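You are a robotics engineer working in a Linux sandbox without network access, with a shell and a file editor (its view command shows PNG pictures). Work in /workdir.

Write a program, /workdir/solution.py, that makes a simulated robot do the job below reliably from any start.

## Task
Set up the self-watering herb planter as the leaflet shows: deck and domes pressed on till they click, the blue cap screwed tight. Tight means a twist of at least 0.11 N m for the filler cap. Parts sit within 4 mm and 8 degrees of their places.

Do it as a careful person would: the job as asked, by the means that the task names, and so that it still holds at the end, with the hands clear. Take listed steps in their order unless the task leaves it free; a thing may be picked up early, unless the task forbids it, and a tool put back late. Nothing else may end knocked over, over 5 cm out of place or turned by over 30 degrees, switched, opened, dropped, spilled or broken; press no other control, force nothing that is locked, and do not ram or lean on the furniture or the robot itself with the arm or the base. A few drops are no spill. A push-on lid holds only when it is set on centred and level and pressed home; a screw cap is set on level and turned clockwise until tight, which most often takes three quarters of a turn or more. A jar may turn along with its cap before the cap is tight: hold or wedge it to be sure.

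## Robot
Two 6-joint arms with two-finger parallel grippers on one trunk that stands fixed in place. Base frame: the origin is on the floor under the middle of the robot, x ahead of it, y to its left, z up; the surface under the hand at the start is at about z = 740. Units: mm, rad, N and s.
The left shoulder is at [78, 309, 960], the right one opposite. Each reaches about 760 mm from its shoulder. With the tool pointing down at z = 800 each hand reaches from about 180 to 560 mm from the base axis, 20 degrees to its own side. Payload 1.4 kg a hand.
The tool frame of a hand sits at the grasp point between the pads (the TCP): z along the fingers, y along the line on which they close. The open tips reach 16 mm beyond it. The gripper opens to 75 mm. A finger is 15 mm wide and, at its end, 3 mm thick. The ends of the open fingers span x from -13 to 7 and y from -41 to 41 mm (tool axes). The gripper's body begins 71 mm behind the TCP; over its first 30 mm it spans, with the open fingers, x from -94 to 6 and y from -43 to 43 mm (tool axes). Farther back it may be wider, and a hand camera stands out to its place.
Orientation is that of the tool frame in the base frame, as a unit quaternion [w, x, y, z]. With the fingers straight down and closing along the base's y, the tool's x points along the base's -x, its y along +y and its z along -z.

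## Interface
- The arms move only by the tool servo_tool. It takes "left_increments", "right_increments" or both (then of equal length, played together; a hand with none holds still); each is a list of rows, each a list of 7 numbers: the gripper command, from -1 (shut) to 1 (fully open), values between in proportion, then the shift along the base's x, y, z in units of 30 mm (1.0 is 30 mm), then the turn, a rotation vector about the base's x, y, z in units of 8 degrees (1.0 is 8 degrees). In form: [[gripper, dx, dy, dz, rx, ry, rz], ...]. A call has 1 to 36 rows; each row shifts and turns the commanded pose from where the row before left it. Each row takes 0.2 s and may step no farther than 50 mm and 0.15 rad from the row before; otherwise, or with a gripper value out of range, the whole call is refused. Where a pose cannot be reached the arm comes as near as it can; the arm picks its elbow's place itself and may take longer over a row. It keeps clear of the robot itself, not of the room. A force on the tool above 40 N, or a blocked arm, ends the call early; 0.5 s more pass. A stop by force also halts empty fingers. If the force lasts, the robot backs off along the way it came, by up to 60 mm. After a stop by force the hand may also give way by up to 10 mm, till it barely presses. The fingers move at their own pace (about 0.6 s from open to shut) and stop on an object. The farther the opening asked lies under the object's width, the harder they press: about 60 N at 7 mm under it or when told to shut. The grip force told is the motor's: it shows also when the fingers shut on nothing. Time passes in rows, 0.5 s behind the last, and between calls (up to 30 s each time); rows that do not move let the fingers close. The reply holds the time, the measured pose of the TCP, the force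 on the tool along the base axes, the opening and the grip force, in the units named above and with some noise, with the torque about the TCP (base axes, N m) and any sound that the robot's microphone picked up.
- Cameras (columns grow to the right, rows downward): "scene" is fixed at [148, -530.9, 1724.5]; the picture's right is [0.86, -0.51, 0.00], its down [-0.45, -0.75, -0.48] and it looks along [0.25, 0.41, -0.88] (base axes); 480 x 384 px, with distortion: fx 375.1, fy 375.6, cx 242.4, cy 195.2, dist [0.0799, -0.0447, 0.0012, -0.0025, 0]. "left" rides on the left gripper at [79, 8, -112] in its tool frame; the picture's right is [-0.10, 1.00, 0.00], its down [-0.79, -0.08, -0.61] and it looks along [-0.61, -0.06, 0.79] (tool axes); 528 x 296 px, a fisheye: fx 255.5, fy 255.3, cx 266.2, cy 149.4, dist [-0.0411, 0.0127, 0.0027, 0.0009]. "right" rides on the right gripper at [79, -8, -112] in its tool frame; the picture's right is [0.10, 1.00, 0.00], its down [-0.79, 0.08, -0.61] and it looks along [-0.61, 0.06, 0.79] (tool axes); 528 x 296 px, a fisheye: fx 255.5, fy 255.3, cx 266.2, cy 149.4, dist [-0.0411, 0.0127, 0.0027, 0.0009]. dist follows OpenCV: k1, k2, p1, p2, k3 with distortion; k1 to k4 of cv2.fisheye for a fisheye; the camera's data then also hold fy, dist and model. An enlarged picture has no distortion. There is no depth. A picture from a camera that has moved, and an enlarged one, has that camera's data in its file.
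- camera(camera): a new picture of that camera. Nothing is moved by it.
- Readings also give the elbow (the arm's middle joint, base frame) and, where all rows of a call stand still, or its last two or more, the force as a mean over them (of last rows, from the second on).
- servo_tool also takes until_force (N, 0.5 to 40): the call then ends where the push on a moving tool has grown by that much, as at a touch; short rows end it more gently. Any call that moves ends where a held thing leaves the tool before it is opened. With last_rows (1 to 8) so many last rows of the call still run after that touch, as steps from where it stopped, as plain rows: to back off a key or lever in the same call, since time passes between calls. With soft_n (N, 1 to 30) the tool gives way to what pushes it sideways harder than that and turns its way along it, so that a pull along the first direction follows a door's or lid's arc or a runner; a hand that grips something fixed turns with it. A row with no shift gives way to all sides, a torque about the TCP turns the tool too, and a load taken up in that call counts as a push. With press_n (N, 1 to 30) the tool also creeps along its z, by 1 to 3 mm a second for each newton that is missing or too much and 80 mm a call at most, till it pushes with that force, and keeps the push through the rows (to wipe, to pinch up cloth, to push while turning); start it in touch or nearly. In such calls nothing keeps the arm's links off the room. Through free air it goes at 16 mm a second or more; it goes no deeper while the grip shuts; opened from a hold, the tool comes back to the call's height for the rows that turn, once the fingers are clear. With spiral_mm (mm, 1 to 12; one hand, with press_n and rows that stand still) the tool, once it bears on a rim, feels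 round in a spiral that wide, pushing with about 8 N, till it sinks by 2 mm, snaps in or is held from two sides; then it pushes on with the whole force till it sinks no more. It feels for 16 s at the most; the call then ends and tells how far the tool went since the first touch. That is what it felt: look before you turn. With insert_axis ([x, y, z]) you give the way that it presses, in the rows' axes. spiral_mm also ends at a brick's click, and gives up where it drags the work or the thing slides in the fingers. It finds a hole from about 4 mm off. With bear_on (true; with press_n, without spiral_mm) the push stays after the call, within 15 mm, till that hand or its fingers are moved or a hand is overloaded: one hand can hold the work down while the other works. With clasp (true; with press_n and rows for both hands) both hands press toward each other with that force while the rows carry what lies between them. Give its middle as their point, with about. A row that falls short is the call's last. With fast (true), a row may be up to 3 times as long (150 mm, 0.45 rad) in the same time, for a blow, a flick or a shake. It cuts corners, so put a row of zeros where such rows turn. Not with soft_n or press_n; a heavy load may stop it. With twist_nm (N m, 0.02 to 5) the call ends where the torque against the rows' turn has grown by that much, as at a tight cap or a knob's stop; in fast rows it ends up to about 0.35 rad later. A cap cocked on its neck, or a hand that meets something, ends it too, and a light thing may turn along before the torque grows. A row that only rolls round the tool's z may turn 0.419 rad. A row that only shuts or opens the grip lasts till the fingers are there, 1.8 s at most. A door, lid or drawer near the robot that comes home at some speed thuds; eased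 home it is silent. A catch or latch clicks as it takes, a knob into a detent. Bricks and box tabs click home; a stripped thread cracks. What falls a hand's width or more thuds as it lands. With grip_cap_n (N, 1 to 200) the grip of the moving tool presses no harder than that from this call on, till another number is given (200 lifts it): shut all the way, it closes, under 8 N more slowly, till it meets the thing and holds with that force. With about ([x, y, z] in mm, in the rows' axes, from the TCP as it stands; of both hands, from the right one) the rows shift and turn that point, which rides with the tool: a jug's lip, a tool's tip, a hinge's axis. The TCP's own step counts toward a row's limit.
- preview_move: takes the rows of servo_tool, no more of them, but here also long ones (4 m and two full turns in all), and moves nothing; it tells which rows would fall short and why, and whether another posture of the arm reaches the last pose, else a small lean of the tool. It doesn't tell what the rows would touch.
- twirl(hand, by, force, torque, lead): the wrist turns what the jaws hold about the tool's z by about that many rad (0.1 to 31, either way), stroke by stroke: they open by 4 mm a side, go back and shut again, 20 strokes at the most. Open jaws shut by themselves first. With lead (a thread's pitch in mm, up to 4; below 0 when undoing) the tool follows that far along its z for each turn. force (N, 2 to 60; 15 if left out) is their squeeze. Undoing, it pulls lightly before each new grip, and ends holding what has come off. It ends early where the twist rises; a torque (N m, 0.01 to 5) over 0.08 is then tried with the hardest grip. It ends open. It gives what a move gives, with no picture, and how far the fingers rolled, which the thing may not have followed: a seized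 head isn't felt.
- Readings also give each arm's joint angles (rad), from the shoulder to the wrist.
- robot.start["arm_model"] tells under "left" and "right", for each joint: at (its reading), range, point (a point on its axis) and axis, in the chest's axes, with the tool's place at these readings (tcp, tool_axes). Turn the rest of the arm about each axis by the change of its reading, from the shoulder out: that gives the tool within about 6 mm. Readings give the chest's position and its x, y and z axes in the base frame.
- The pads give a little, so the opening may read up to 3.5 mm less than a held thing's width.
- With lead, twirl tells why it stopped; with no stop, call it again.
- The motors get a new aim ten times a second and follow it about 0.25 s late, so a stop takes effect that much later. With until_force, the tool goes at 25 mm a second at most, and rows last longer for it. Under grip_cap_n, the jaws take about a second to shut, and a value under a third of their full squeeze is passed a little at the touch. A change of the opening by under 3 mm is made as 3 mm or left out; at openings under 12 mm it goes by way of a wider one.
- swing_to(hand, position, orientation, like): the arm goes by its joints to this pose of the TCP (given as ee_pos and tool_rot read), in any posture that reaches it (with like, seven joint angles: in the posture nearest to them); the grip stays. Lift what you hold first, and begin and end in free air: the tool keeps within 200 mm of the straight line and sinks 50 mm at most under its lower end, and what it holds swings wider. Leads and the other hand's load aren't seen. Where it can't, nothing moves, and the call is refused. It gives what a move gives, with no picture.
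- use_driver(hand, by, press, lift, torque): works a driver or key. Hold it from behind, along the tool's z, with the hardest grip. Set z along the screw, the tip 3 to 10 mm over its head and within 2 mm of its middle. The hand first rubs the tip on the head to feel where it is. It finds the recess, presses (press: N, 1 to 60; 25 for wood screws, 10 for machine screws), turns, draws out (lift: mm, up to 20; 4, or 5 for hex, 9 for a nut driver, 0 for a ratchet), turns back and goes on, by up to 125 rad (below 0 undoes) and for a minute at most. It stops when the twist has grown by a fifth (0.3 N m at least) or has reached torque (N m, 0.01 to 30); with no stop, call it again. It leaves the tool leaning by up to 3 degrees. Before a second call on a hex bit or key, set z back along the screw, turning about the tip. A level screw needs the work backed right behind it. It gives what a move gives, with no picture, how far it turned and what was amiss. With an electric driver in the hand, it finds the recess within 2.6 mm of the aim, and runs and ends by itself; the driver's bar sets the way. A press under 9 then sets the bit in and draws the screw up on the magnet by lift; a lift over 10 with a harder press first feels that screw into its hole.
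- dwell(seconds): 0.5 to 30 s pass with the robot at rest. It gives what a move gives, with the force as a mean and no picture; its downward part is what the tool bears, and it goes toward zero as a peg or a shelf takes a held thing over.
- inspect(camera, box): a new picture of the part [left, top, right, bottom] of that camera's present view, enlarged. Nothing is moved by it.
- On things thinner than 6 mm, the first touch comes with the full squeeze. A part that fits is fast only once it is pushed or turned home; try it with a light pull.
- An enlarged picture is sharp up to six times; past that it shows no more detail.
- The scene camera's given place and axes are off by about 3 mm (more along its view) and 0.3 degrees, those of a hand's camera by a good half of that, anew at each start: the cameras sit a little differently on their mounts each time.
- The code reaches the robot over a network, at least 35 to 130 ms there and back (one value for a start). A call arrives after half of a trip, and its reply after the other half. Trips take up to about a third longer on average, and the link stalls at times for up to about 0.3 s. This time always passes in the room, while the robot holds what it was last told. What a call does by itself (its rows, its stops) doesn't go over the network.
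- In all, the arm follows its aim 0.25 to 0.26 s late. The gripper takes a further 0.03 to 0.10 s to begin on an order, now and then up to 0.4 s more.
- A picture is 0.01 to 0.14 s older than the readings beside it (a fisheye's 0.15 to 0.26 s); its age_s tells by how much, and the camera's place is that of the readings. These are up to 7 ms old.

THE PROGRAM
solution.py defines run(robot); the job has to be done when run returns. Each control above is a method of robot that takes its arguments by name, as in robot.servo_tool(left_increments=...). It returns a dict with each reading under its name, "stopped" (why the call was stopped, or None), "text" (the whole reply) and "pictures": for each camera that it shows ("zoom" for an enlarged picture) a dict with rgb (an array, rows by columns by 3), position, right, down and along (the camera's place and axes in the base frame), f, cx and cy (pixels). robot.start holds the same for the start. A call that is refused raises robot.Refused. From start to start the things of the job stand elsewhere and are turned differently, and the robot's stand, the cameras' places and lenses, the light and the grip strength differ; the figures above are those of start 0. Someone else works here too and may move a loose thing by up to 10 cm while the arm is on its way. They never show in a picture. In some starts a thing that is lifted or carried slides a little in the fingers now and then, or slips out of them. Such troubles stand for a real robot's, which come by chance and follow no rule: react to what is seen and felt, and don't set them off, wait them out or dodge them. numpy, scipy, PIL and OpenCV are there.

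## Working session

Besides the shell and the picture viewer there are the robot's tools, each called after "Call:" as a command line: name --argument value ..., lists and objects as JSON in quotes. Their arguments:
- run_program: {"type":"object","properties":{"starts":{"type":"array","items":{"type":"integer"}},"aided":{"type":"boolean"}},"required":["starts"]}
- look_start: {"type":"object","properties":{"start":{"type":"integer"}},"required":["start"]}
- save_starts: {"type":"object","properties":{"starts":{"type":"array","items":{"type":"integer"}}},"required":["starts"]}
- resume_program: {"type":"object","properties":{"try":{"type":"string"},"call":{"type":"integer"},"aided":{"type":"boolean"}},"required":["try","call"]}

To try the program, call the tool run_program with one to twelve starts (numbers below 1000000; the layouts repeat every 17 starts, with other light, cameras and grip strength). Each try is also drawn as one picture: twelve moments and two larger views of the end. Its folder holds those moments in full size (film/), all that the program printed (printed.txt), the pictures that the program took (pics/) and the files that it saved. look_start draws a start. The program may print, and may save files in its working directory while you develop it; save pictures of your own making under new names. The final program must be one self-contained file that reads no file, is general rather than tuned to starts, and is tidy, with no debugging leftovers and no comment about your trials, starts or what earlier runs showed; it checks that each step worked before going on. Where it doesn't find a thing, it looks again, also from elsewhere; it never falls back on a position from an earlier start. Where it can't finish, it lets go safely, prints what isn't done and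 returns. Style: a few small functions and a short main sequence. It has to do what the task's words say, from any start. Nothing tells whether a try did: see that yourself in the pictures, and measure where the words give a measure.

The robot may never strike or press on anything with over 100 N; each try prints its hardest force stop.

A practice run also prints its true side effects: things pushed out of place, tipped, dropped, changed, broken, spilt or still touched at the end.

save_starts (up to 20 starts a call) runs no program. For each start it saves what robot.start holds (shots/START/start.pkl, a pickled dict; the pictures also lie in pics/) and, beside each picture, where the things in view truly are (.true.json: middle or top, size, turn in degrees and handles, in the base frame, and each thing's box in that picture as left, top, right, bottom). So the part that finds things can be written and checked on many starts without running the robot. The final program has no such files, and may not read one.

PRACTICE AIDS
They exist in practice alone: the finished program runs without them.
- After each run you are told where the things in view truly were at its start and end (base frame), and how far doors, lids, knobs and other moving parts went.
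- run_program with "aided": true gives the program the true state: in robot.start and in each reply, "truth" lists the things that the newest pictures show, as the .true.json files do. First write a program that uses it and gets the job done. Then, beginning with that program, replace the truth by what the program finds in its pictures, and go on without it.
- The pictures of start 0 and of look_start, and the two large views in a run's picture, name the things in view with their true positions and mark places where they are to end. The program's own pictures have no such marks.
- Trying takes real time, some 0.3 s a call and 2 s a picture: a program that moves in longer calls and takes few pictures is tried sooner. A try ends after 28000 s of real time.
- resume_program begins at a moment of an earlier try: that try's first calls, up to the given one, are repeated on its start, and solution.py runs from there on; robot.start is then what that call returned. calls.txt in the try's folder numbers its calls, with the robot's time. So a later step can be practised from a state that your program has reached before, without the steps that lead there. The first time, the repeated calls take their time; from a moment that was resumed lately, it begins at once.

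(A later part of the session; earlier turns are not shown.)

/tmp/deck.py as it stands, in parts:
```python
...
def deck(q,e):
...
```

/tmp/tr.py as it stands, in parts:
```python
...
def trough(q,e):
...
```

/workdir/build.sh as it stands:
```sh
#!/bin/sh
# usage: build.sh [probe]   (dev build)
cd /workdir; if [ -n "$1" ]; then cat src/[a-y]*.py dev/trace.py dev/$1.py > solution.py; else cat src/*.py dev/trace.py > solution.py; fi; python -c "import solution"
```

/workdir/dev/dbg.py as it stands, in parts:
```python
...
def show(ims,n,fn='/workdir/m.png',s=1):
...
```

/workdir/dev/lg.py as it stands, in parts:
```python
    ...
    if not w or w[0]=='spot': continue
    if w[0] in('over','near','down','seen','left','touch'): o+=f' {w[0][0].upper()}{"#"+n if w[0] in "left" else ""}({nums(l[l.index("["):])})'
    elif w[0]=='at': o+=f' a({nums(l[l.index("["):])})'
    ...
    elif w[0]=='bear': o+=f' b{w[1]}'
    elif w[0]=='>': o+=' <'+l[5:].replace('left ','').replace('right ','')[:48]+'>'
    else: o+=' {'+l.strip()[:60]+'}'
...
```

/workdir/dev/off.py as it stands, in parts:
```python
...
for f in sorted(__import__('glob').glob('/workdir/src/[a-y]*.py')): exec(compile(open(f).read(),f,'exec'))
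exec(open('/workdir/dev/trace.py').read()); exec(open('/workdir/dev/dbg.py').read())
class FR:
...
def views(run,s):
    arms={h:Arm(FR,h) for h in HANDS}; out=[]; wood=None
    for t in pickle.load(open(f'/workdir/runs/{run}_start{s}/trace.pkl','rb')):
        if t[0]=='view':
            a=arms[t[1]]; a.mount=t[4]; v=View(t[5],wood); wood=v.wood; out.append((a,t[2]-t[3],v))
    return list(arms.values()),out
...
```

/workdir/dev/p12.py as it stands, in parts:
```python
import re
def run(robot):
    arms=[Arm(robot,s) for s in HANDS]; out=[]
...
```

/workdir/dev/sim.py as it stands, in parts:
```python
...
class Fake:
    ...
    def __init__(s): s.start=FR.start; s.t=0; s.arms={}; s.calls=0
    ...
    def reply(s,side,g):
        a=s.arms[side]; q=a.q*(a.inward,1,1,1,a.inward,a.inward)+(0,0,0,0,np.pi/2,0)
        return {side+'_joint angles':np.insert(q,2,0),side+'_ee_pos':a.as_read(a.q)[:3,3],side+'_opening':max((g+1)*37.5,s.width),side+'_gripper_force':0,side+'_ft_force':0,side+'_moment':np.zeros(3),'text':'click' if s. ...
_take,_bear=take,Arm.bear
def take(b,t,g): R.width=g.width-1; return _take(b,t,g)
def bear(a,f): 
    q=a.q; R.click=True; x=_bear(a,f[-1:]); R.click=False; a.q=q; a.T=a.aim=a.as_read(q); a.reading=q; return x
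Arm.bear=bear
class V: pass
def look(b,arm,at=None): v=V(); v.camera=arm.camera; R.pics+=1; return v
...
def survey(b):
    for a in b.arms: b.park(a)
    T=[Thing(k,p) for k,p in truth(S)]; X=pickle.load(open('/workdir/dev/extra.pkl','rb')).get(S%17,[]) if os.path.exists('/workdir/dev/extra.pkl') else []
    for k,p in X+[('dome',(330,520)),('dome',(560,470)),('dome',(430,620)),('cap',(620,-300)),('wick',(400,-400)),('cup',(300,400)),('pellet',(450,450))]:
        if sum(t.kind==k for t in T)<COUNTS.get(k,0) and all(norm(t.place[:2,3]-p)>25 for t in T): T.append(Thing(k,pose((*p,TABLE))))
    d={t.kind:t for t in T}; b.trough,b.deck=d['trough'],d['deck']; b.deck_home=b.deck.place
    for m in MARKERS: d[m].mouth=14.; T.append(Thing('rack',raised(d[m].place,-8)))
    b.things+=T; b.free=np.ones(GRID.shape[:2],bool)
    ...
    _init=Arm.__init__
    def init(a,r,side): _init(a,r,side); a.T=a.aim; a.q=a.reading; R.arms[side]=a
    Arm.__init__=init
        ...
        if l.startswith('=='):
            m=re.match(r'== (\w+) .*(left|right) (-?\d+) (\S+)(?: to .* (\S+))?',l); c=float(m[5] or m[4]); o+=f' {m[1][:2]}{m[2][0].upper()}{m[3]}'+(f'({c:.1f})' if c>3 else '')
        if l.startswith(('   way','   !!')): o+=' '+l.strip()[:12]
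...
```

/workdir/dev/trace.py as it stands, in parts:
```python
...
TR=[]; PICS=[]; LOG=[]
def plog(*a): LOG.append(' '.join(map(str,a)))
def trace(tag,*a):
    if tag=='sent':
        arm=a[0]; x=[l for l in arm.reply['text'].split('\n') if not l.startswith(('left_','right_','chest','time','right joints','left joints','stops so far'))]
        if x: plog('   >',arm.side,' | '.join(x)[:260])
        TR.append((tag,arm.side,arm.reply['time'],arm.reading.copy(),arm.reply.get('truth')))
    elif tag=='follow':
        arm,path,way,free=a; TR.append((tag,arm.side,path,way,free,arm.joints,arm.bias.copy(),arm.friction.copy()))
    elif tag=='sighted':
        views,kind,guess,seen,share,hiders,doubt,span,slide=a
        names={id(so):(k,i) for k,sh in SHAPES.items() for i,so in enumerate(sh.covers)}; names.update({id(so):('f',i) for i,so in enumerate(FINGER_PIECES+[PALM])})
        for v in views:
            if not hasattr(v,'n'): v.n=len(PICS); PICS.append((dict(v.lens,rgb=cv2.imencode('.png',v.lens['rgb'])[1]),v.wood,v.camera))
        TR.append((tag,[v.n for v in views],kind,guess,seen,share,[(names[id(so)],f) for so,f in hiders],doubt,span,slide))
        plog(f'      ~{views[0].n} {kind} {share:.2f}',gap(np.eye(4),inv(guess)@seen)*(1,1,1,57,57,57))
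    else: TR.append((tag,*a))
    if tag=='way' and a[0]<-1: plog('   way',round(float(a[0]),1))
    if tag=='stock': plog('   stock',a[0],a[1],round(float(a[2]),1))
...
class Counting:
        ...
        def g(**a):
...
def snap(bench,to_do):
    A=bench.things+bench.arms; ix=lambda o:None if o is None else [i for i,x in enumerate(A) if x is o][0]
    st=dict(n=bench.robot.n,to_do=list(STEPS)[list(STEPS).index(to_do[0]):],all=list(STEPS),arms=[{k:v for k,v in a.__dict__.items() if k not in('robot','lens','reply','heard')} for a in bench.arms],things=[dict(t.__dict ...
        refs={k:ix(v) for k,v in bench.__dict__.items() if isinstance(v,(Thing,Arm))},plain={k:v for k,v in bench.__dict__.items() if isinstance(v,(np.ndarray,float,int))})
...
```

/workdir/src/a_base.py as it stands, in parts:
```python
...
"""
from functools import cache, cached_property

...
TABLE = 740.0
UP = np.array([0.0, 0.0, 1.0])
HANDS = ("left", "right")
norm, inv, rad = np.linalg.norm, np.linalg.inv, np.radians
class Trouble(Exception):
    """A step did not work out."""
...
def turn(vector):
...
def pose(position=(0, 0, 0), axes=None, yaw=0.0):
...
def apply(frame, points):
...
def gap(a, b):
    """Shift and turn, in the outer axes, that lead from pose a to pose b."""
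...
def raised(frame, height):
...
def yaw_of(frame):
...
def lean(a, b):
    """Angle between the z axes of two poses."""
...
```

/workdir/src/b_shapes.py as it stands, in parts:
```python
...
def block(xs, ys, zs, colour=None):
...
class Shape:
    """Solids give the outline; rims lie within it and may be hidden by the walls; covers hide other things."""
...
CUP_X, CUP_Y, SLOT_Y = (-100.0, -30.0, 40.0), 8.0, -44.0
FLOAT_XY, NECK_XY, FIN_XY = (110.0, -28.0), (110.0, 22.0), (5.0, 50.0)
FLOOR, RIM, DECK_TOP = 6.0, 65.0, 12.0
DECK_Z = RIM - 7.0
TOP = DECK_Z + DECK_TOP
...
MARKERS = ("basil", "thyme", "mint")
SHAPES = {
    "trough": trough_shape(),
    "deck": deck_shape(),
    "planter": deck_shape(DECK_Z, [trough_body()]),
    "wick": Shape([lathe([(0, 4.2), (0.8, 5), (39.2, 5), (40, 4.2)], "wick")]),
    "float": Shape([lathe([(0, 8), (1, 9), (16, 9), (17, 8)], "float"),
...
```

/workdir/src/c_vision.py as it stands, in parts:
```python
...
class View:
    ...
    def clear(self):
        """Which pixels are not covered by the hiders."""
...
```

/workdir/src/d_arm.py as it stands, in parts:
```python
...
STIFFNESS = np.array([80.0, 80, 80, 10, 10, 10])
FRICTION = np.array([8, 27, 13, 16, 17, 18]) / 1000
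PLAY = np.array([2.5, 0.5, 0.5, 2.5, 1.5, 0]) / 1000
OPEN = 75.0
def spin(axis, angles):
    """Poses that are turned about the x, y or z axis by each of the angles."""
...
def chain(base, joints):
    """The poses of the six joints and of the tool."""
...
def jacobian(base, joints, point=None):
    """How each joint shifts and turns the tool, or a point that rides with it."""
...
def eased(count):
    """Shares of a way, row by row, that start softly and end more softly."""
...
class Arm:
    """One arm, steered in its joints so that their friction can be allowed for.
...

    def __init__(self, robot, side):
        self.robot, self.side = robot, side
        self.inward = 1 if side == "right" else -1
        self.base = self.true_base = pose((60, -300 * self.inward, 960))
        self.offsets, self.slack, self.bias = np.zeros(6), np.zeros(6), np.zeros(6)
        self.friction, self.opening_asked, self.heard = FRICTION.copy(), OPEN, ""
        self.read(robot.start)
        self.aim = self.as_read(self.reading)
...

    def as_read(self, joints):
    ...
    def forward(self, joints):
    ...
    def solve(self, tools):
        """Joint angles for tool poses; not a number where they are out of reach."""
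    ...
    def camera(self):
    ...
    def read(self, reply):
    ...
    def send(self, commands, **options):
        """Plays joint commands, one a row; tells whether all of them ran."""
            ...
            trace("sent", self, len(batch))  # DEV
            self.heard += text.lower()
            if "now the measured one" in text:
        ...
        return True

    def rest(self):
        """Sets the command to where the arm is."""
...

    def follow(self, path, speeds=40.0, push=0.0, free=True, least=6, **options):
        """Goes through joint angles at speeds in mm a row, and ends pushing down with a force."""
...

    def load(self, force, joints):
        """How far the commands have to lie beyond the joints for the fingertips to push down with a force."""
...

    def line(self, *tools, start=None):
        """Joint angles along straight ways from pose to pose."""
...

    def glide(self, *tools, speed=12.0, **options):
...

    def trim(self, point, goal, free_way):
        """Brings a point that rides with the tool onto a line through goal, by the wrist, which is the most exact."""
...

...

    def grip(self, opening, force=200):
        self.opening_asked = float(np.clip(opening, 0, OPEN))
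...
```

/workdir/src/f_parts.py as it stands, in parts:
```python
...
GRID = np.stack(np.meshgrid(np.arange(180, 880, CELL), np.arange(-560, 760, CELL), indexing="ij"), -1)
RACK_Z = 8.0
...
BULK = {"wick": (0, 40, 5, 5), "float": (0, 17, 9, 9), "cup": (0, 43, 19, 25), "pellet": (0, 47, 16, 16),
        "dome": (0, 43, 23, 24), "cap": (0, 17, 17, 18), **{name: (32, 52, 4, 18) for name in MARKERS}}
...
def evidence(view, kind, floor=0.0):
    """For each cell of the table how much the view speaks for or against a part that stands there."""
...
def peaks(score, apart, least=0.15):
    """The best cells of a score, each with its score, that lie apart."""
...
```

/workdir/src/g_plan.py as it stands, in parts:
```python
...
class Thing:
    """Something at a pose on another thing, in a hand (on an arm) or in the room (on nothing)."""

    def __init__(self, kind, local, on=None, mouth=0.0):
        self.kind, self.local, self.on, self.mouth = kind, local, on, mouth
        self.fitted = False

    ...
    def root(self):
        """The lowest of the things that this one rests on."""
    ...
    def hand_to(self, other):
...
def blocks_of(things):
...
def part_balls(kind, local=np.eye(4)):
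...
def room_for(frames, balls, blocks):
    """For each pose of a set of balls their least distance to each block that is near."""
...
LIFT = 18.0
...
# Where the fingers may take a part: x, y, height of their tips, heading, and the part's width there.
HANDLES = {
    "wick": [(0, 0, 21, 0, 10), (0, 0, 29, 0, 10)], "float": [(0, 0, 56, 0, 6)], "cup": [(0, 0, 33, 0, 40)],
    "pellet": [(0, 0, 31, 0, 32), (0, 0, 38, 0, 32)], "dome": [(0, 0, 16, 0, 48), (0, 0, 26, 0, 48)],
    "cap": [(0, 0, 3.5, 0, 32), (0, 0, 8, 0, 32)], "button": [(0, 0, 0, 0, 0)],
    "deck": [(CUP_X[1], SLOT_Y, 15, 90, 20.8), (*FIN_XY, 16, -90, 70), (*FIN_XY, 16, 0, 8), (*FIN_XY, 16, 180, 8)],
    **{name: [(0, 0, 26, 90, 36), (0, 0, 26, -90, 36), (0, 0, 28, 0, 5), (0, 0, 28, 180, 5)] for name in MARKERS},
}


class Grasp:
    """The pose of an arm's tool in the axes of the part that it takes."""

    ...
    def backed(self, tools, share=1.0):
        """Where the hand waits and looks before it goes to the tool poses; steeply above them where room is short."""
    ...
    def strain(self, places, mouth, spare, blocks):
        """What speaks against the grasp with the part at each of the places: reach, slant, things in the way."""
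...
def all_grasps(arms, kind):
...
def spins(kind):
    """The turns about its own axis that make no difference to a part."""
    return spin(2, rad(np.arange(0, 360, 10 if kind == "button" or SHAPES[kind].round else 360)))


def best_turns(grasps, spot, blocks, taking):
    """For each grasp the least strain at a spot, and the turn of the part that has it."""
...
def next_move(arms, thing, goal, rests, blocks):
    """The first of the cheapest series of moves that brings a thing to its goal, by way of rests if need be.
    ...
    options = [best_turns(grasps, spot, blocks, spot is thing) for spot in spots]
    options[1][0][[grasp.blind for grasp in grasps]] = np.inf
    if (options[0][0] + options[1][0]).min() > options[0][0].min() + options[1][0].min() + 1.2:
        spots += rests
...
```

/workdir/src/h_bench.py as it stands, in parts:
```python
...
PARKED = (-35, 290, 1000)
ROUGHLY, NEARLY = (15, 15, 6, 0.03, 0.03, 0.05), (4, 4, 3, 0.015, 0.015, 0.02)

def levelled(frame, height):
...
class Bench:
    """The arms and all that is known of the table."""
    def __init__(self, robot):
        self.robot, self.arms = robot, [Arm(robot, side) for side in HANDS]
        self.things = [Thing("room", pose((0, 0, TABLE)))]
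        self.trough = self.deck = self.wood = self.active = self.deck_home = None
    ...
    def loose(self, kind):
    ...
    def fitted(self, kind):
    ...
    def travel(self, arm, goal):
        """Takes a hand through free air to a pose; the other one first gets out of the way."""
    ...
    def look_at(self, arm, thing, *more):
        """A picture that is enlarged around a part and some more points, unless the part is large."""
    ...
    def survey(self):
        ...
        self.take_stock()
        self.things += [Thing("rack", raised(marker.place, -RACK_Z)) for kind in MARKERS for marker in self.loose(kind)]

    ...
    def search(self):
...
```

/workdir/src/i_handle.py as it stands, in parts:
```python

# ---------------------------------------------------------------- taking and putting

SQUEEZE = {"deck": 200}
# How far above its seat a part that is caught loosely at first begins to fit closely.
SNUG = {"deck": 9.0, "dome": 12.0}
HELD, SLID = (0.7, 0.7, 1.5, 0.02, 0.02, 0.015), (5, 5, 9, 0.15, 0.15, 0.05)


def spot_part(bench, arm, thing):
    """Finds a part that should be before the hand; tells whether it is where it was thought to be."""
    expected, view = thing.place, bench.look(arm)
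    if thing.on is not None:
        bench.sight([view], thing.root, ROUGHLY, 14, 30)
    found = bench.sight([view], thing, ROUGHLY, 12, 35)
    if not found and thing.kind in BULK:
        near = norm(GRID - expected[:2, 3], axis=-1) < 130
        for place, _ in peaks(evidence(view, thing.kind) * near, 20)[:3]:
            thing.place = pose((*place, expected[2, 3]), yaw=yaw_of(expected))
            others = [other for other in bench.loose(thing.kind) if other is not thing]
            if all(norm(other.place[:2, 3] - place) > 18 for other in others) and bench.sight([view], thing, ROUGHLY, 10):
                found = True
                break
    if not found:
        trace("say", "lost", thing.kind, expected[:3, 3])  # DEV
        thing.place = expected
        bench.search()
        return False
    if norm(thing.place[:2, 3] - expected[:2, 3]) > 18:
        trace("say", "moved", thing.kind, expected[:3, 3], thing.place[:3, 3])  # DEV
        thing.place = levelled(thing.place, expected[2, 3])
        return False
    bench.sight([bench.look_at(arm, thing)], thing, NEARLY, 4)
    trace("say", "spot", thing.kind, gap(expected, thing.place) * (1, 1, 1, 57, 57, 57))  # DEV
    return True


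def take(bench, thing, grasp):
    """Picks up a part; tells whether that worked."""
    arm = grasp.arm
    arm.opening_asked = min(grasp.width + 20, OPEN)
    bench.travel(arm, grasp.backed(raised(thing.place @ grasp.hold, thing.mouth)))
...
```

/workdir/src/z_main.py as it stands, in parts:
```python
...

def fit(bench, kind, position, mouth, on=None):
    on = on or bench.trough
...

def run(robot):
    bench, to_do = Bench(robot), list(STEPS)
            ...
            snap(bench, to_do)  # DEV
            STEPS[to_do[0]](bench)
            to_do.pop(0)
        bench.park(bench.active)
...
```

View /workdir/m.png

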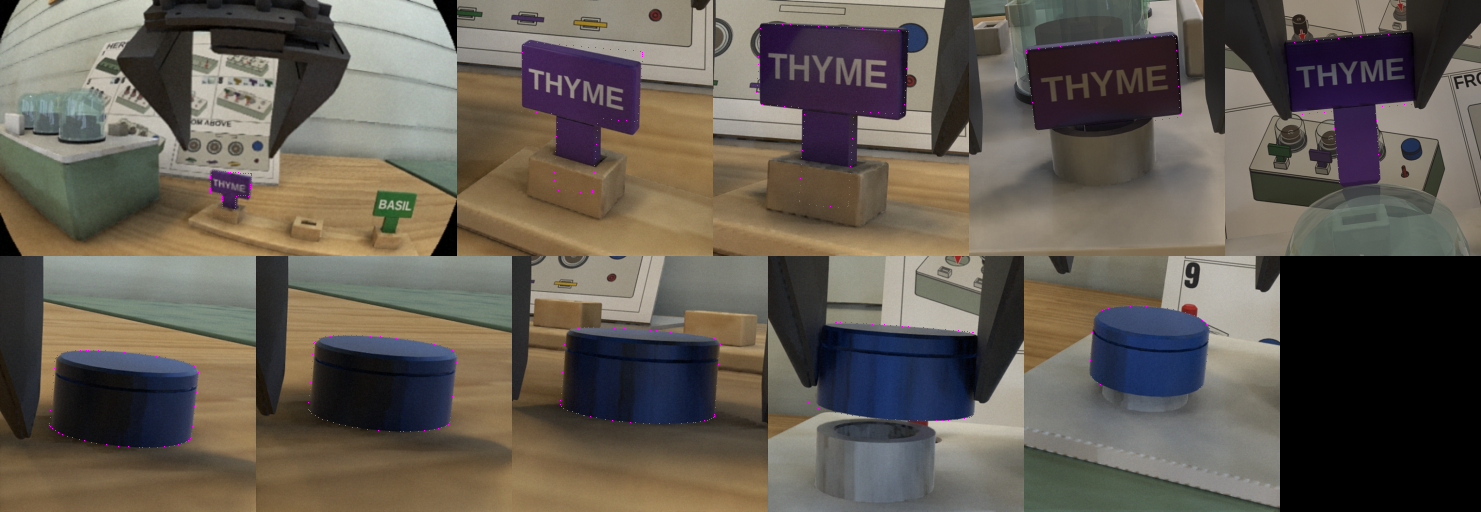

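```bash
cd /workdir && export OMP_NUM_THREADS=1 && cat > /tmp/a.py <<'E'
exec(open('/workdir/dev/off.py').read())
np.set_printoptions(formatter={'float':lambda x:'%5.1f'%x})
F0=np.array([10,28,16.5,18,18,20])/1000; B0=np.array([0,-5,-3,-1,0,0])/1000
for s in (0,3,5,11):
    held=False; kind=None; R=[]
    for t in pickle.load(open(f'/workdir/runs/015_start{s}/trace.pkl','rb')):
        if t[0]=='say' and t[1]=='==': kind=t[2]
        if t[0]=='say' and t[1]=='== press': break
        if t[0]=='say' and t[1]=='  grip': held=kind=='deck'
        if t[0]=='say' and t[1]=='  down': held=False
        if t[0]=='follow' and t[4] and held and len(t[2])>2:
            _,side,path,way,free,q,bias,fr=t; F=chain(np.eye(4),path[-1]); L=(np.hypot(*F[3][:2,3])+np.hypot(*F[5][:2,3]))/200-4
            f=F0+np.eye(6)[1]*.006*L; e=(bias+way*fr-(q-path[-1])-B0-way*f)*1000
            u=jacobian(np.eye(4),path[-1],apply(F[-1],(0,0,10)))[2]/STIFFNESS
            print(s,side,e,u)
E
python /tmp/a.py
```

```text
0 left [ -0.5  -3.9 -14.7   5.8  10.3   5.1] [ -0.0  -3.8  -2.0   5.1   0.2  -0.0]
0 left [  1.6  -3.4  -7.7   2.7   3.5  -5.2] [ -0.0  -3.8  -1.8   5.1   0.3  -0.0]
0 left [  0.8 -13.0 -10.1 -12.6   0.9  -3.5] [ -0.0  -5.9  -3.6  -3.3  -0.1  -0.0]
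0 left [  1.0 -12.2  -7.7 -20.6   1.5   3.8] [ -0.0  -6.0  -3.5  -3.6  -0.0  -0.1]
3 left [  2.5  -5.6 -17.2   1.6  -0.3  -2.0] [ -0.0  -4.0  -2.2   4.4   2.2  -0.0]
3 left [  3.8  -5.3  -8.7   2.8  -2.1   9.2] [ -0.0  -4.0  -1.9   4.4   2.2  -0.0]
3 left [  2.6  -2.6 -14.4 -10.3  16.4   1.7] [ -0.0  -3.9  -2.7  -2.6   8.6   0.1]
3 left [  4.2   2.0 -14.1   6.1  -1.9  10.7] [ -0.0  -3.9  -2.4  -2.9   8.5   0.1]
3 left [  1.6   3.8 -35.8  -3.3  -9.3  -2.9] [ -0.0  -5.8  -3.5  -3.2  -0.6  -0.0]
3 left [ -0.2   1.1 -27.9  -4.3 -13.0  -7.4] [ -0.0  -5.9  -3.5  -3.2  -0.4  -0.1]
5 left [ -1.3 -11.5 -10.7   1.4   9.8  -6.6] [ -0.0  -4.4  -2.3   4.4   0.7  -0.0]
5 left [ -5.9  -8.1  -5.8   5.5   6.7  -2.3] [ -0.0  -4.4  -2.1   4.3   0.7  -0.0]
5 left [ -1.4 -11.8 -16.7  -8.5  -1.4  -2.6] [ -0.0  -6.4  -4.1  -7.3  -1.1  -0.1]
5 left [ -1.6  -8.6 -15.0 -19.1  -5.0 -12.1] [ -0.0  -6.6  -4.0  -6.9  -1.0  -0.1]
11 left [  4.5 -16.2  -4.0   3.9   3.7  -3.7] [ -0.0  -5.5  -3.1   0.3   0.6   0.0]
11 left [  0.7 -10.4  -8.4  -9.3   0.7  11.0] [ -0.0  -5.6  -3.1   0.4   0.5   0.0]
```

```bash
cd /workdir && export OMP_NUM_THREADS=1 && cp -r src /tmp/src_015 && cat > /tmp/ed.py <<'E'
def sub(f,a,b):
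    f='/workdir/'+(f if '/' in f else [x for x in __import__('glob').glob('src/'+f+'*.py',root_dir='/workdir')][0]); s=open(f).read(); assert s.count(a)==1,(f,s.count(a),a); open(f,'w').write(s.replace(a,b))
def cut(f,a,z,b):
    "replace from a up to (not including) z; z None = end"
    f='/workdir/'+(f if '/' in f else [x for x in __import__('glob').glob('src/'+f+'*.py',root_dir='/workdir')][0]); s=open(f).read(); assert s.count(a)==1,(f,s.count(a),a); i=s.index(a); j=len(s) if z is None else s.index(z,i+1); open(f,'w').write(s[:i]+b+s[j:])
E
python - <<'E'
exec(open('/tmp/ed.py').read())
sub('d','''FRICTION = np.array([8, 27, 13, 16, 17, 18]) / 1000
''','''# In rad of the command: what friction and sag take, and the play that the readings do not show.
FRICTION = np.array([10, 28, 16.5, 18, 18, 20]) / 1000
SAG = np.array([0, -5, -3, -1, 0, 0]) / 1000
''')
sub('d','''    def __init__(self, robot, side):
        self.robot, self.side = robot, side''','''    def __init__(self, robot, side, sounds):
        self.robot, self.side, self.sounds = robot, side, sounds''')
sub('d','''np.zeros(6), np.zeros(6), np.zeros(6)
        self.friction, self.opening_asked, self.heard = FRICTION.copy(), OPEN, ""''','''np.zeros(6), np.zeros(6), SAG
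        self.friction, self.opening_asked, self.burden = FRICTION, OPEN, 0.0''')
cut('d','''            self.heard += text.lower()''','''    def rest(self):''','''            self.sounds += re.findall(r"\\b(snap|pop)\\b", text)
            if self.reply["stopped"] or "now the measured one" in text or "out of reach" in text:
                self.rest()
                return False
        return True

''')
cut('d','''    def follow(self, path''','''    def line(self''','''    def drag(self, joints):
        """What friction takes of the commands; at the shoulder it grows with the reach."""
        reach = norm(chain(np.eye(4), joints)[4][:2, 3])
        return self.friction + np.eye(6)[1] * (reach - 415) * 6e-5

    def load(self, force, joints):
        """How far the commands have to lie beyond the joints for the fingertips to exert a force."""
        tips = apply(self.forward(joints), (0, 0, 10))
        return force @ jacobian(self.true_base, joints, tips)[:3] / 1000 / STIFFNESS

    def follow(self, path, speeds=40.0, push=0.0, free=True, least=6, **options):
        """Goes through joint angles at speeds in mm a row, and ends pushing down with a force."""
        path = np.vstack([self.joints, path])
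        tools = self.forward(path)
        steps = np.array([gap(a, b) for a, b in zip(tools, tools[1:])])
        effort = np.maximum(norm(steps[:, :3], axis=1), norm(steps[:, 3:], axis=1) * 330) / speeds
        effort = np.r_[0, np.cumsum(np.maximum(effort, np.abs(np.diff(path, axis=0)).max(1) / 0.2) + 1e-6)]
        times = eased(max(least, int(effort[-1] + 3))) * effort[-1]
        course = np.vstack([path[:1], np.stack([np.interp(times, effort, joint) for joint in path.T], 1)])
        way, mark, commands = np.zeros(6), path[0], []
        for k, joints in enumerate(course):
            ahead = course[min(k + (3 if k == 0 else 1), len(course) - 1)] - mark
            moving = (np.abs(ahead) > 0.0015) | (ahead * way > 0)
            way, mark = np.where(moving, np.sign(ahead), way), np.where(moving, joints, mark)
            self.slack = np.where(way == 0, self.slack, way * PLAY)
            still = joints - self.offsets + self.slack + self.bias + self.load(self.burden * UP, joints)
            commands.append(still + way * self.drag(joints))
        last, load = commands[-1], self.load(-push * UP, path[-1])
        ending = [last + load / 2, last + load, last + load] if push else [last, still]
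        done = self.send([(commands[0] + self.reading + self.bias) / 2, *commands, *ending], **options)
        trace("follow", self, path, way, free and done and not push)  # DEV
        if done and free and not push:
            miss = np.clip(path[-1] - self.joints, -0.015, 0.015) * (np.abs(course[-1] - course[-6:][0]) > 0.003)
            self.bias = np.clip(self.bias + 0.2 * miss, SAG - 0.015, SAG + 0.015)
            self.friction = np.clip(self.friction + 0.1 * miss * way, FRICTION * 0.6, FRICTION * 1.6)
        return done

''')
cut('d','''    def trim(self''','''    def grip(self''','''    def trim(self, frame, goal, free_way):
        """Brings a pose that rides with the tool in line with a goal, by the wrist, which is the most exact.

        It may lie off along the free way, and may lean."""
        wanted = np.zeros((3, 6))
        wanted[:2, :3], wanted[2, 5] = np.linalg.svd(free_way[None])[2][1:], 100
        local = inv(self.place) @ frame
        for _ in range(3):
            frame = self.place @ local
            miss = wanted @ gap(frame, goal)
            if norm(miss) < 0.9:
                break
            rates = wanted @ jacobian(self.true_base, self.joints, frame[:3, 3])[:, 3:]
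            step = np.linalg.solve(rates.T @ rates + 100 * np.eye(3), rates.T @ miss)
            self.follow([self.joints + np.r_[0, 0, 0, np.clip(step, -0.05, 0.05)]], least=3)

    def sinking(self, point):
        """The turn of the shoulder that lowers a point by 1 mm, and how the point moves with it."""
        way = jacobian(self.true_base, self.joints, point)[:3, 1]
        return np.eye(6)[1] / -way[2], way / -way[2]

    def dip(self, frame, goal, depth):
        """Lowers a pose that rides with the tool through a goal, by the shoulder alone so that it cannot stray."""
        local = inv(self.place) @ frame
        step, way = self.sinking(frame[:3, 3])
        self.trim(frame, goal, way)
        self.follow([self.joints + step * max((self.place @ local)[2, 3] - goal[2, 3] + depth, 0)], 4.0, free=False)

    def rub(self, point, depth):
        """Bears down as if to go deeper and slides a point outward in a zigzag, so that it drops into a hole."""
        rates = jacobian(self.true_base, self.joints, point)[:2, 3:5]
        outward = inv(self.place)[:3, 1] @ np.zeros((3, 2)) + np.cross(self.place[:3, 1], UP)[:2]
        sideways, down = self.place[:2, 1], self.joints + self.sinking(point)[0] * depth
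        zigzag = ((0, 0), (0.5, 3), (1.5, -3), (2.5, 3), (3.5, -3), (4.5, 3), (5.5, -3), (6, 0))
        steps = [np.linalg.solve(rates, outward * a + sideways * b) for a, b in zigzag]
        self.follow([down + np.r_[0, 0, 0, step, 0] for step in steps], 3.0, free=False)

    def bear(self, force):
        """Pushes for a moment with a force on what the fingertips rest on."""
        start, load = self.reading + self.bias, self.load(force, self.joints)
        load += np.sign(load) * self.drag(self.joints) * (np.abs(load) > 0.02)
        rows = int(norm(gap(self.as_read(start), self.as_read(start + load))[:3]) / 46) + 1
        ramp = start + np.linspace(0, 1, rows + 1)[:, None] * load
        self.send([*ramp[1:], ramp[-1], ramp[-1], *ramp[-2::-1]])

    def relax(self):
        self.send([self.reading + self.bias + self.load(self.burden * UP, self.joints)])

''')
sub('d','inv(self.place)[:3, 1] @ np.zeros((3, 2)) + ','')
sub('a','from functools','import re\nfrom functools')

# planning
cut('g','HANDLES = {','class Grasp','''HANDLES = {
    "wick": [(0, 0, 21, 0, 10), (0, 0, 29, 0, 10)], "float": [(0, 0, 56, 0, 6)], "cup": [(0, 0, 34.5, 0, 40)],
    "pellet": [(0, 0, 31, 0, 32), (0, 0, 38, 0, 32)], "dome": [(0, 0, 16, 0, 48), (0, 0, 26, 0, 48)],
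    "cap": [(0, 0, 4.5, 0, 35), (0, 0, 8, 0, 35)], "button": [(0, 0, 0, 0, 0)],
    "deck": [(CUP_X[1], SLOT_Y, 15, 90, 20.8), (*FIN_XY, 16, -90, 70), (*FIN_XY, 16, 0, 8), (*FIN_XY, 16, 180, 8)],
    **{name: [(0, 0, 26, 90, 36)] for name in MARKERS},
}


''')
sub('g','''    return spin(2, rad(np.arange(0, 360, 10 if kind == "button" or SHAPES[kind].round else 360)))''','''    return spin(2, rad(np.arange(0, 360, 360 if kind == "deck" else 180 if kind in MARKERS else 10)))''')
sub('g','''    options[1][0][[grasp.blind for grasp in grasps]] = np.inf
''','''    options[1][0][:] += [np.inf if grasp.blind else 100 * max(grasp.tilt - 0.85, 0) ** 2 for grasp in grasps]
''')
sub('b','''    "wick": Shape(''','''    "rack": Shape([block((-11, 11), (-8, 8), (0, 22), "wood")]),
    "wick": Shape(''')
sub('h','''        self.robot, self.arms = robot, [Arm(robot, side) for side in HANDS]
''','''        self.robot, self.sounds = robot, []
        self.arms = [Arm(robot, side, self.sounds) for side in HANDS]
''')
sub('h','''Thing("rack", raised(marker.place, -RACK_Z)) for kind''','''Thing("rack", pose(-RACK_Z * UP), marker) for kind''')
sub('h','''ROUGHLY, NEARLY = (15, 15, 6, 0.03, 0.03, 0.05), (4, 4, 3, 0.015, 0.015, 0.02)''','''ROUGHLY, NEARLY = (15, 15, 6, 0.03, 0.03, 0.2), (4, 4, 3, 0.015, 0.015, 0.05)''')
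open('/workdir/src/i_handle.py','w').write('''

# ---------------------------------------------------------------- taking and putting

SQUEEZE = {"deck": 200, **dict.fromkeys(MARKERS, 50)}
DECK_WEIGHT = 1.6
# How far above its seat a part that is caught loosely at first begins to fit closely.
SNUG = {"deck": 7.0, "dome": 12.0}
HELD, SLID = (0.7, 0.7, 1.5, 0.02, 0.02, 0.015), (5, 5, 9, 0.15, 0.15, 0.05)
# Where to aim, try by try: outward and sideways from the middle of a hole.
AIMS = ((-1, 0), (-3.5, 0), (-1.5, 2.5), (-1.5, -2.5), (2, 0), (-5.5, 0), (0, 0), (-3, 0))


def spot_part(bench, arm, thing):
    """Finds a part that should be before the hand; tells whether it is where it was thought to be."""
    expected, view = thing.place, bench.look(arm)
    if thing.on is not None:
        bench.sight([view], thing.root, ROUGHLY, 14, 30)
    found = bench.sight([view], thing, ROUGHLY, 12, 35)
    if not found and thing.kind in BULK:
        near = norm(GRID - expected[:2, 3], axis=-1) < 130
        for place, _ in peaks(evidence(view, thing.kind) * near, 20)[:3]:
            thing.place = pose((*place, expected[2, 3]), yaw=yaw_of(expected))
            others = [other for other in bench.loose(thing.kind) if other is not thing]
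            if all(norm(other.place[:2, 3] - place) > 18 for other in others) and bench.sight([view], thing, ROUGHLY, 10):
                found = True
                break
    if not found:
        trace("say", "lost", thing.kind, expected[:3, 3])  # DEV
        thing.place = expected
        bench.search()
        return False
    if norm(thing.place[:2, 3] - expected[:2, 3]) > 18:
        trace("say", "moved", thing.kind, expected[:3, 3], thing.place[:3, 3])  # DEV
        thing.place = levelled(thing.place, expected[2, 3])
        return False
    bench.sight([bench.look_at(arm, thing)], thing, NEARLY, 4)
    trace("say", "spot", thing.kind, gap(expected, thing.place) * (1, 1, 1, 57, 57, 57))  # DEV
    return True


def close_on(bench, thing, grasp, force):
    """Brings the open fingers round a part that is just before them and shuts them; tells whether they hold it."""
    arm = grasp.arm
    for attempt in range(3):
        bench.sight([bench.look_at(arm, thing)], thing, NEARLY, 6, 12)
        goal = thing.place @ grasp.hold
        miss = (inv(arm.place) @ goal)[:3, 3]
        trace("say", "  at", attempt, miss)  # DEV
        if abs(miss[2]) < 2.7 and norm(miss[:2]) < 5 or attempt == 2:
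            break
        arm.glide(grasp.backed(goal, 0.25), goal, speed=8)
    if norm(miss[:2]) > 1.2:
        arm.trim(arm.place, goal, arm.place[:3, 2])
    arm.grip(0, force)
    trace("say", "  grip", arm.opening, arm.reply[arm.side + "_gripper_force"], (inv(arm.place) @ goal)[:3, 3])  # DEV
    return -4.5 < arm.opening - grasp.width < 2


def approach(bench, thing, grasp):
    """Brings the open fingers to a part; tells whether it was where it was thought to be."""
    arm = grasp.arm
    arm.opening_asked = min(grasp.width + 20, OPEN)
    bench.travel(arm, grasp.backed(raised(thing.place @ grasp.hold, thing.mouth)))
    if not spot_part(bench, arm, thing):
        return False
    arm.glide(grasp.backed(thing.place @ grasp.hold, 0.35), thing.place @ grasp.hold)
    return True


def take(bench, thing, grasp):
    """Picks up a part; tells whether that worked."""
    arm = grasp.arm
    if not approach(bench, thing, grasp):
        return False
    if not close_on(bench, thing, grasp, SQUEEZE.get(thing.kind, 20)):
        let_go(grasp)
        return False
    for other in bench.things:
        if other.on is thing:
            other.hand_to(thing.on)
    thing.hand_to(arm)
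    thing.local[1, 3] -= (thing.local @ grasp.hold)[1, 3]
    arm.burden = DECK_WEIGHT * (thing is bench.deck)
    arm.glide(raised(arm.place, thing.mouth + LIFT), free=False)
    return True


def let_go(grasp):
    arm = grasp.arm
    arm.burden = 0.0
    arm.relax()
    arm.grip(max(arm.opening, grasp.width) + 9)
    arm.glide(grasp.backed(arm.place, 0.3), grasp.backed(arm.place))


def see_both(bench, thing, spot, first=False):
    """Looks at the held part and at what it is to go onto."""
    arm = thing.on
    if arm.opening < 2:
        raise Dropped
    wide = bench.look(arm)
    close = [] if thing.kind == "deck" else [bench.look_at(arm, thing, raised(spot.place, spot.mouth)[:3, 3])]
    if not bench.sight(close or [wide], thing, HELD, 4, least=0.7):
        if not bench.sight(close or [wide], thing, SLID, 12, 25):
            trace("say", "  held not seen")  # DEV
    if spot.on is not None:
        if first:
            spot.root.place = levelled(spot.root.place, TABLE)
            bench.sight([wide], spot.root, ROUGHLY, 14, 35)
        if not bench.sight([wide] + close, spot.root, NEARLY, 6):
            trace("say", "  base not seen")  # DEV
        if spot.on is not spot.root and not first:
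            bench.sight(close, spot.on, (1.5, 1.5, 1, 0.01, 0.01, 0.01), 3)


def offset(spot, thing):
    """Where a thing is from a spot, in the room's axes."""
    return thing.place[:3, 3] - spot.place[:3, 3]


def over(spot, thing, height):
    """The tool's pose that has the held thing so high over a spot."""
    return raised(spot.place, height) @ inv(thing.local)


def slip_in(bench, thing, spot, aim):
    """One try at putting the held part into or onto what takes it; tells whether it got to its seat."""
    arm, snug = thing.on, min(SNUG.get(thing.kind, 99), spot.mouth)
    height = spot.mouth if offset(spot, thing)[2] > snug + 8 else snug
    arm.glide(over(spot, thing, height + 12), over(spot, thing, height + 6), speed=9)
    see_both(bench, thing, spot)
    tell("over", spot, thing)  # DEV
    if height > snug:
        arm.trim(thing.place, spot.place, UP)
        arm.glide(over(spot, thing, snug + 5), speed=5, free=False)
        see_both(bench, thing, spot)
        tell("near", spot, thing)  # DEV
    sideways = arm.place[:3, 1] * (1, 1, 0)
    arm.dip(thing.place, pose(np.cross(sideways, UP) * aim[0] + sideways * aim[1] + UP * snug) @ spot.place, 9)
    tell("in", spot, thing)  # DEV
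    if offset(spot, thing)[2] > snug - 7:
        arm.rub(thing.place[:3, 3], 11)
        tell("rub", spot, thing)  # DEV
    if snug > 8 and offset(spot, thing)[2] < snug - 5:
        arm.glide(raised(arm.place, -1 - max(offset(spot, thing)[2], 0)), speed=5, push=2.0)
        tell("down", spot, thing)  # DEV
    if thing.kind in ("deck", "dome", "cap", *MARKERS):
        arm.relax()
        see_both(bench, thing, spot)
        tell("seen", spot, thing)  # DEV
    miss = offset(spot, thing)
    return miss[2] < np.clip(0.4 * snug, 3.2, 6) and norm(miss[:2]) < 6.5


def stands_on(bench, arm, thing, spot):
    """Looks whether a part that was let go is on its spot; if not, notes where it is instead."""
    view = bench.look_at(arm, thing)
    seen = bench.sight([view], thing, NEARLY, 6, 12, least=0.65) or bench.sight([view], thing, SLID, 14, 40, least=0.65)
    sight = spot.place[:3, 3] - view.camera[:3, 3]
    miss = offset(spot, thing)
    tell("left" if seen else "unseen", spot, thing)  # DEV
    if seen and (norm(np.cross(miss, sight)) > 5.5 * norm(sight) or norm(miss) > 11 or lean(spot.place, thing.place) > 0.13):
        return False
    thing.local = spot.local
    return True


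def put(bench, thing, grasp, spot):
    """Sets the held part down on a spot, or into it; tells whether it is there."""
    arm = grasp.arm
    bench.travel(arm, grasp.backed(over(spot, thing, spot.mouth), 0.8))
    see_both(bench, thing, spot, True)
    trace("say", "  held", gap(inv(grasp.hold), thing.local) * (1, 1, 1, 57, 57, 57))  # DEV
    if not spot.mouth:
        arm.glide(over(spot, thing, 14), over(spot, thing, 4), speed=9)
        arm.dip(thing.place, spot.place, 5)
        tell("down", spot, thing)  # DEV
    elif not any(slip_in(bench, thing, spot, aim) for aim in AIMS):
        trace("say", "  NOT IN")  # DEV
    if arm.opening < 2:
        raise Dropped
    seat = Thing(thing.kind, raised(spot.local, -spot.fall), spot.on)
    thing.on, thing.local, thing.mouth = spot.on, seat.local, spot.mouth
    let_go(grasp)
    return stands_on(bench, arm, thing, seat)


def bring(bench, kind, goal):
    """Brings a part of that kind to its goal, setting it down on the way where one grasp will not do."""
    thing = None
    for _ in range(6):
        if thing not in bench.things:
            if not bench.loose(kind):
                raise Trouble("gone")  # DEV
                bench.search()
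                continue
            thing = min(bench.loose(kind), key=lambda other: norm(other.place[:2, 3] - goal.place[:2, 3]))
        grasp, spot = next_move(bench.arms, thing, goal, rests_for(bench, thing), bench.blocks(thing))
        trace("say", "==", kind, thing.place[:3, 3], grasp.arm.side, round(np.degrees(grasp.tilt)), grasp.width, "to", spot.place[:3, 3], TR[-1][2])  # DEV
        try:
            if take(bench, thing, grasp) and put(bench, thing, grasp, spot) and spot is goal:
                return thing
        except Dropped:
            trace("say", "DROPPED")  # DEV
            grasp.arm.burden = 0.0
            if thing is bench.deck: raise Trouble("deck dropped")  # DEV
            bench.things.remove(thing)
            bench.search()
    raise Trouble(f"the {kind} would not go to its place")


def rests_for(bench, thing):
    """Where a part may be set down for a new grasp."""
    kind, home = thing.kind, bench.deck_home
    if kind == "deck":
        spots = [Thing(kind, pose((x, y, 0)) @ home @ pose(yaw=rad(angle + end)))
                 for x in (0, 25) for y in (0, 40) for angle in (-24, -12, 0, 12, 24) for end in (0, 180)]
    elif kind in MARKERS:
        spots = [Thing(kind, pose((x, SLOT_Y, TOP)), bench.trough, 14.0) for x in CUP_X]
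    elif bench.deck.fitted:
        spots = [Thing(kind, home @ pose((x, y, 0))) for x in (-120, -60, 0, 60, 120) for y in (-30, 30)]
    else:
        spots = [Thing(kind, pose((x, y, DECK_TOP)), bench.deck)
                 for x, y in ((-65, -22), (5, -22), (75, -15), (78, 30), (-65, 38), (-133, 30), (-133, -25))]
    others = blocks_of([other for other in bench.things if other is not thing and other.kind != "room"
                        and (other.kind not in ("trough", "deck") or kind == "deck")])
    return [spot for spot in spots if room_for(spot.place[None], part_balls(kind), others).min() > 8]


# ---------------------------------------------------------------- pressing and screwing

SLANT = 0.18
TIGHT = 0.2


def snapped(bench):
    return bench.sounds[-1:] == ["snap"]


def press(bench, position, rise, forces):
    """Pushes with the shut fingers on a place of the planter, ever harder, till it clicks; tells whether it did.

    The push leans outward, which is easier on the arm; it aims at a point that lies rise under the place."""
    button = Thing("button", pose(np.add(position, (0, 0, 6))), bench.trough)
    grasps = all_grasps(bench.arms, "button")
    costs, turns = best_turns(grasps, button, bench.blocks(), False)
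    k = (costs + [3 * abs(grasp.tilt) for grasp in grasps]).argmin()
    grasp, arm, button.local = grasps[k], grasps[k].arm, button.local @ turns[k] @ pose((-0.7 * SLANT * rise, 0, 0))
    trace("say", "== press", position, arm.side, round(np.degrees(grasp.tilt)), costs[k])  # DEV
    arm.opening_asked = 0
    bench.travel(arm, grasp.backed(button.place @ grasp.hold, 0.6))
    for force in forces:
        bench.sight([bench.look(arm)], bench.trough, ROUGHLY, 14, 35)
        arm.glide(button.place @ grasp.hold, speed=9)
        arm.dip(arm.place @ inv(grasp.hold), raised(button.place, -6), 6)
        trace("say", "  touch", (inv(button.place) @ arm.place @ inv(grasp.hold))[:3, 3])  # DEV
        arm.bear(force * (SLANT * button.place[:3, 0] - UP))
        trace("say", "  bear", force, (inv(button.place) @ arm.place @ inv(grasp.hold))[:3, 3])  # DEV
        arm.glide(grasp.backed(arm.place, 0.6), free=False)
        if snapped(bench):
            break
    return snapped(bench)


def widest_sweep(bench, cap):
    """The grasp that turns the cap farthest with ease, the cap's turn to begin at, and how far it goes."""
    options, turns, blocks = [], spins("cap"), bench.blocks(cap)
    for grasp in all_grasps(bench.arms, "cap"):
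        costs = grasp.strain(cap.place @ turns, 0, 20, blocks)
        for steps in (4, 6, 8, 10):
            worst = np.max([np.roll(costs, k) for k in range(steps + 1)], axis=0)
            options.append((worst.min() + 8 / steps, len(options), grasp, turns[worst.argmin()], rad(10 * steps)))
    trace("say", "== screw", cap.place[:3, 3], min(options)[2].arm.side, round(np.degrees(min(options)[2].tilt)), f"{min(options)[0]:.1f}/{np.degrees(min(options)[4]):.0f}/{min(options)[2].short}")  # DEV
    return min(options)[2:]


def tighten(bench, cap):
    """Turns the cap clockwise, stroke by stroke, till the twist twice in a row stops the hand; tells whether it did."""
    grasp, start, sweep = widest_sweep(bench, cap)
    arm, stops = grasp.arm, 0
    cap.local = cap.local @ start
    approach(bench, cap, grasp)
    for stroke in range(10):
        close_on(bench, cap, grasp, 12)
        begin, held = levelled(cap.place, cap.place[2, 3]), inv(cap.place) @ arm.place
        held[:3, :3] = grasp.hold[:3, :3]
        path = arm.solve(begin @ spin(2, -np.linspace(0, sweep, 21)[1:]) @ held)
        arm.burden = -2.0
        free = arm.follow(path[~np.isnan(path).any(1)], 23.0, free=False, twist_nm=TIGHT)
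        turned = -gap(begin @ held, arm.place)[5]
        stroke_log(bench, arm, cap, path, turned, free)  # DEV
        stops = 0 if free else stops + 1
        arm.burden = 0.0
        arm.relax()
        arm.grip(grasp.width + 20)
        if stops > 1 and turned < 0.4:
            break
        arm.glide(*(begin @ spin(2, -np.linspace(turned, 0, 8)) @ grasp.hold), speed=35)
        bench.sight([bench.look(arm)], bench.trough, ROUGHLY, 8)
    arm.glide(grasp.backed(arm.place, 0.3), grasp.backed(arm.place))
    return stops > 1
''')
sub('g','''    def __init__(self, kind, local, on=None, mouth=0.0):
        self.kind, self.local, self.on, self.mouth = kind, local, on, mouth
''','''    def __init__(self, kind, local, on=None, mouth=0.0, fall=0.0):
        self.kind, self.local, self.on, self.mouth, self.fall = kind, local, on, mouth, fall
''')
cut('z','def fit(bench','def run(robot)','''def fit(bench, kind, position, mouth, on=None, fall=0.0):
    thing = bring(bench, kind, Thing(kind, pose(position), on or bench.trough, mouth, fall))
    thing.fitted = True
    return thing


def click_on(bench, kind, position, mouth, on, top, forces):
    """Sets a part on and presses it till it clicks; sets it on anew if it will not."""
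    for _ in range(2):
        bench.sounds.clear()
        thing = fit(bench, kind, position, mouth, on)
        if snapped(bench) or press(bench, apply(inv(bench.trough.place) @ thing.place, (0, 0, top)), top, forces):
            return
        thing.fitted = False
    raise Trouble(f"the {kind} would not click")


def set_wicks(bench):
    for x in CUP_X:
        fit(bench, "wick", (x, CUP_Y, FLOOR), 14)


def set_float(bench):
    fit(bench, "float", (*FLOAT_XY, FLOOR), 22)


def set_deck(bench):
    click_on(bench, "deck", (0, 0, DECK_Z), 22, bench.trough, DECK_TOP, (20, 26, 32))


def set_cups(bench):
    for x in CUP_X:
        fit(bench, "cup", (x, CUP_Y, TOP - 28), 28)


def set_pellets(bench):
    for cup in bench.fitted("cup"):
        fit(bench, "pellet", (0, 0, 16), 27, cup, 11)


def set_domes(bench):
    for cup in bench.fitted("cup"):
        click_on(bench, "dome", (0, 0, 31), 21, cup, 45, (16, 21, 26))


def set_markers(bench):
    rack = bench.loose(MARKERS[0])[0].place[:3, 3]
    for kind, x in sorted(zip(MARKERS, CUP_X), key=lambda slot: -norm(apply(bench.trough.place, (slot[1], 0, 0)) - rack)):
        fit(bench, kind, (x, SLOT_Y, TOP), 14)


def set_cap(bench):
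    if not tighten(bench, fit(bench, "cap", (*NECK_XY, TOP + 6.5), 5.5)):
        raise Trouble("the cap would not get tight")


STEPS = {"finding the parts": Bench.survey, "wicks": set_wicks, "float": set_float, "deck": set_deck, "cups": set_cups,
         "pellets": set_pellets, "domes": set_domes, "markers": set_markers, "cap": set_cap}


''')
sub('z','''            STEPS[to_do[0]](bench)
''','''            guarded(STEPS[to_do[0]], bench)  # DEV
            if 0: STEPS[to_do[0]](bench)
''')
open('/workdir/dev/trace.py','a').write('''
def tell(word,spot,thing):
    arm=thing.on if isinstance(thing.on,Arm) else None; o=offset(spot,thing); R=spot.place[:3,:3]
    if thing.kind=='deck' or thing.kind in MARKERS: R=R@turn(UP*np.pi/2)
    trace('say','  '+word,R.T@o,np.degrees(lean(spot.place,thing.place)))
def stroke_log(bench,arm,cap,path,turned,free):
    r=arm.reply; miss=path[-1]-arm.joints; rate=(path[-1]-path[-2]); rate=rate/norm(gap(arm.forward(path[-2]),arm.forward(path[-1]))[3:])
    plog('  stroke',round(np.degrees(turned)),free,'vw %.2f'%((STIFFNESS*miss)@rate) if free else '','miss',miss*1000 if free else '','cap',np.round(cap.local[2,3]-TOP,1),'lean %.1f'%np.degrees(lean(cap.place,np.eye(4))),'trough',bench.trough.place[:2,3],'%.1f'%np.degrees(yaw_of(bench.trough.place)))
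def guarded(step,bench):
    try: step(bench)
    except Trouble as t:
        print('TROUBLE',step.__name__,t); plog('TROUBLE',step.__name__,t)
        if step.__name__ in('survey','set_deck') or any(bench.held(a) for a in bench.arms): raise
''')
sub('dev/trace.py',"not in('robot','lens','reply','heard')","not in('robot','lens','reply','sounds')")
sub('dev/trace.py',"if x: plog('   >',arm.side,' | '.join(x)[:260])","if x: plog('   >',arm.side,' | '.join(x)[:260],*(['M',np.array(arm.reply[arm.side+'_moment'])*100] if 'twist' in arm.reply['text'] else []))")
sub('dev/lg.py',"('over','near','down','seen','left','touch')","('over','near','down','seen','left','touch','in','rub','unseen')")
sub('dev/lg.py','''if w[0] in "left" else''','''if w[0] in ("left","unseen") else''')
sub('dev/lg.py',"    elif w[0]=='>':","    elif w[0]=='stroke': o+='\\n   '+' '.join(w[1:])\n    elif w[0]=='>':")
sub('dev/off.py','Arm(FR,h) for','Arm(FR,h,[]) for')
sub('dev/sim.py',"'click' if s.click","'heard: snap' if s.click")
sub('dev/sim.py',"_bear(a,f[-1:])","_bear(a,f)")
sub('dev/sim.py',"def init(a,r,side): _init(a,r,side)","def init(a,r,side,so): _init(a,r,side,so)")
sub('dev/sim.py',"T.append(Thing('rack',raised(d[m].place,-8)))","T.append(Thing('rack',pose(-8*UP),d[m]))")
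sub('dev/sim.py',"_take,_bear=take,Arm.bear\ndef take(b,t,g): R.width=g.width-1; return _take(b,t,g)","_take,_bear=close_on,Arm.bear\ndef close_on(b,t,g,f): R.width=g.width-1; return _take(b,t,g,f)")
sub('dev/sim.py',"c=float(m[5] or m[4]);","c=float((m[5] or m[4]).split('/')[0]); o+=' '+m[4]*(m[1]=='screw');")
E
cat > /tmp/simall.sh <<'E'
cd /workdir; export OMP_NUM_THREADS=1; nproc >/dev/null; echo "$@" | tr ' ' '\n' | xargs -P $(nproc) -I{} python dev/sim.py {} 2>&1 | sed 's/  */ /g' | grep -v -e 'TROUBLE set_cap' | sort -n
E
nproc; ./build.sh && time sh /tmp/simall.sh 0 3
```

```text
1
0 wiR35(3.3) wiL28 wiR41 wiR28 flR28 deL0 deL20 prL28 cuL28 cuL28 cuL35 peL28 peL35 peL35 doL28 prL28 doL35 prL28 doL35 prR28 baR35(3.1) baL28 thR47(3.0) miR35 caR28 1.6/80/False scR35 | t 1651 calls 668 pics 403 cpu 14
3 wiR28 wiR28 wiL28 flL47 deL0(5.0) deL-15(4.0) way -8.5 deL20 prL20 cuL35 cuL35 cuL28 peL28 peL35 peL57(4.9) peL28 doL28 prR28 doL35 prR20 doL28 prL20 miR47(3.1) thR41 baR28 caR47(3.3) 1.5/100/False scL28 | t 1708 calls 674 pics 404 cpu 21
real	0m36.246s
user	0m28.488s
sys	0m7.706s
```

```bash
cd /workdir && export OMP_NUM_THREADS=1 && python dev/sim.py 0 >/dev/null; mkdir -p runs/sim_start0; cp /tmp/log.txt runs/sim_start0/; python dev/lg.py sim 0 | cut -c1-260 | sed -n '2,4p;7,10p;16,18p;22,32p'
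```

```text
Traceback (most recent call last):
  File "/workdir/dev/lg.py", line 22, in <module>
    elif w[0]=='held' and '[' in l: o+=f' h#{n}({nums(l[l.index("["):])})'
                                             ^
NameError: name 'n' is not defined. Did you mean: 'on'?
```

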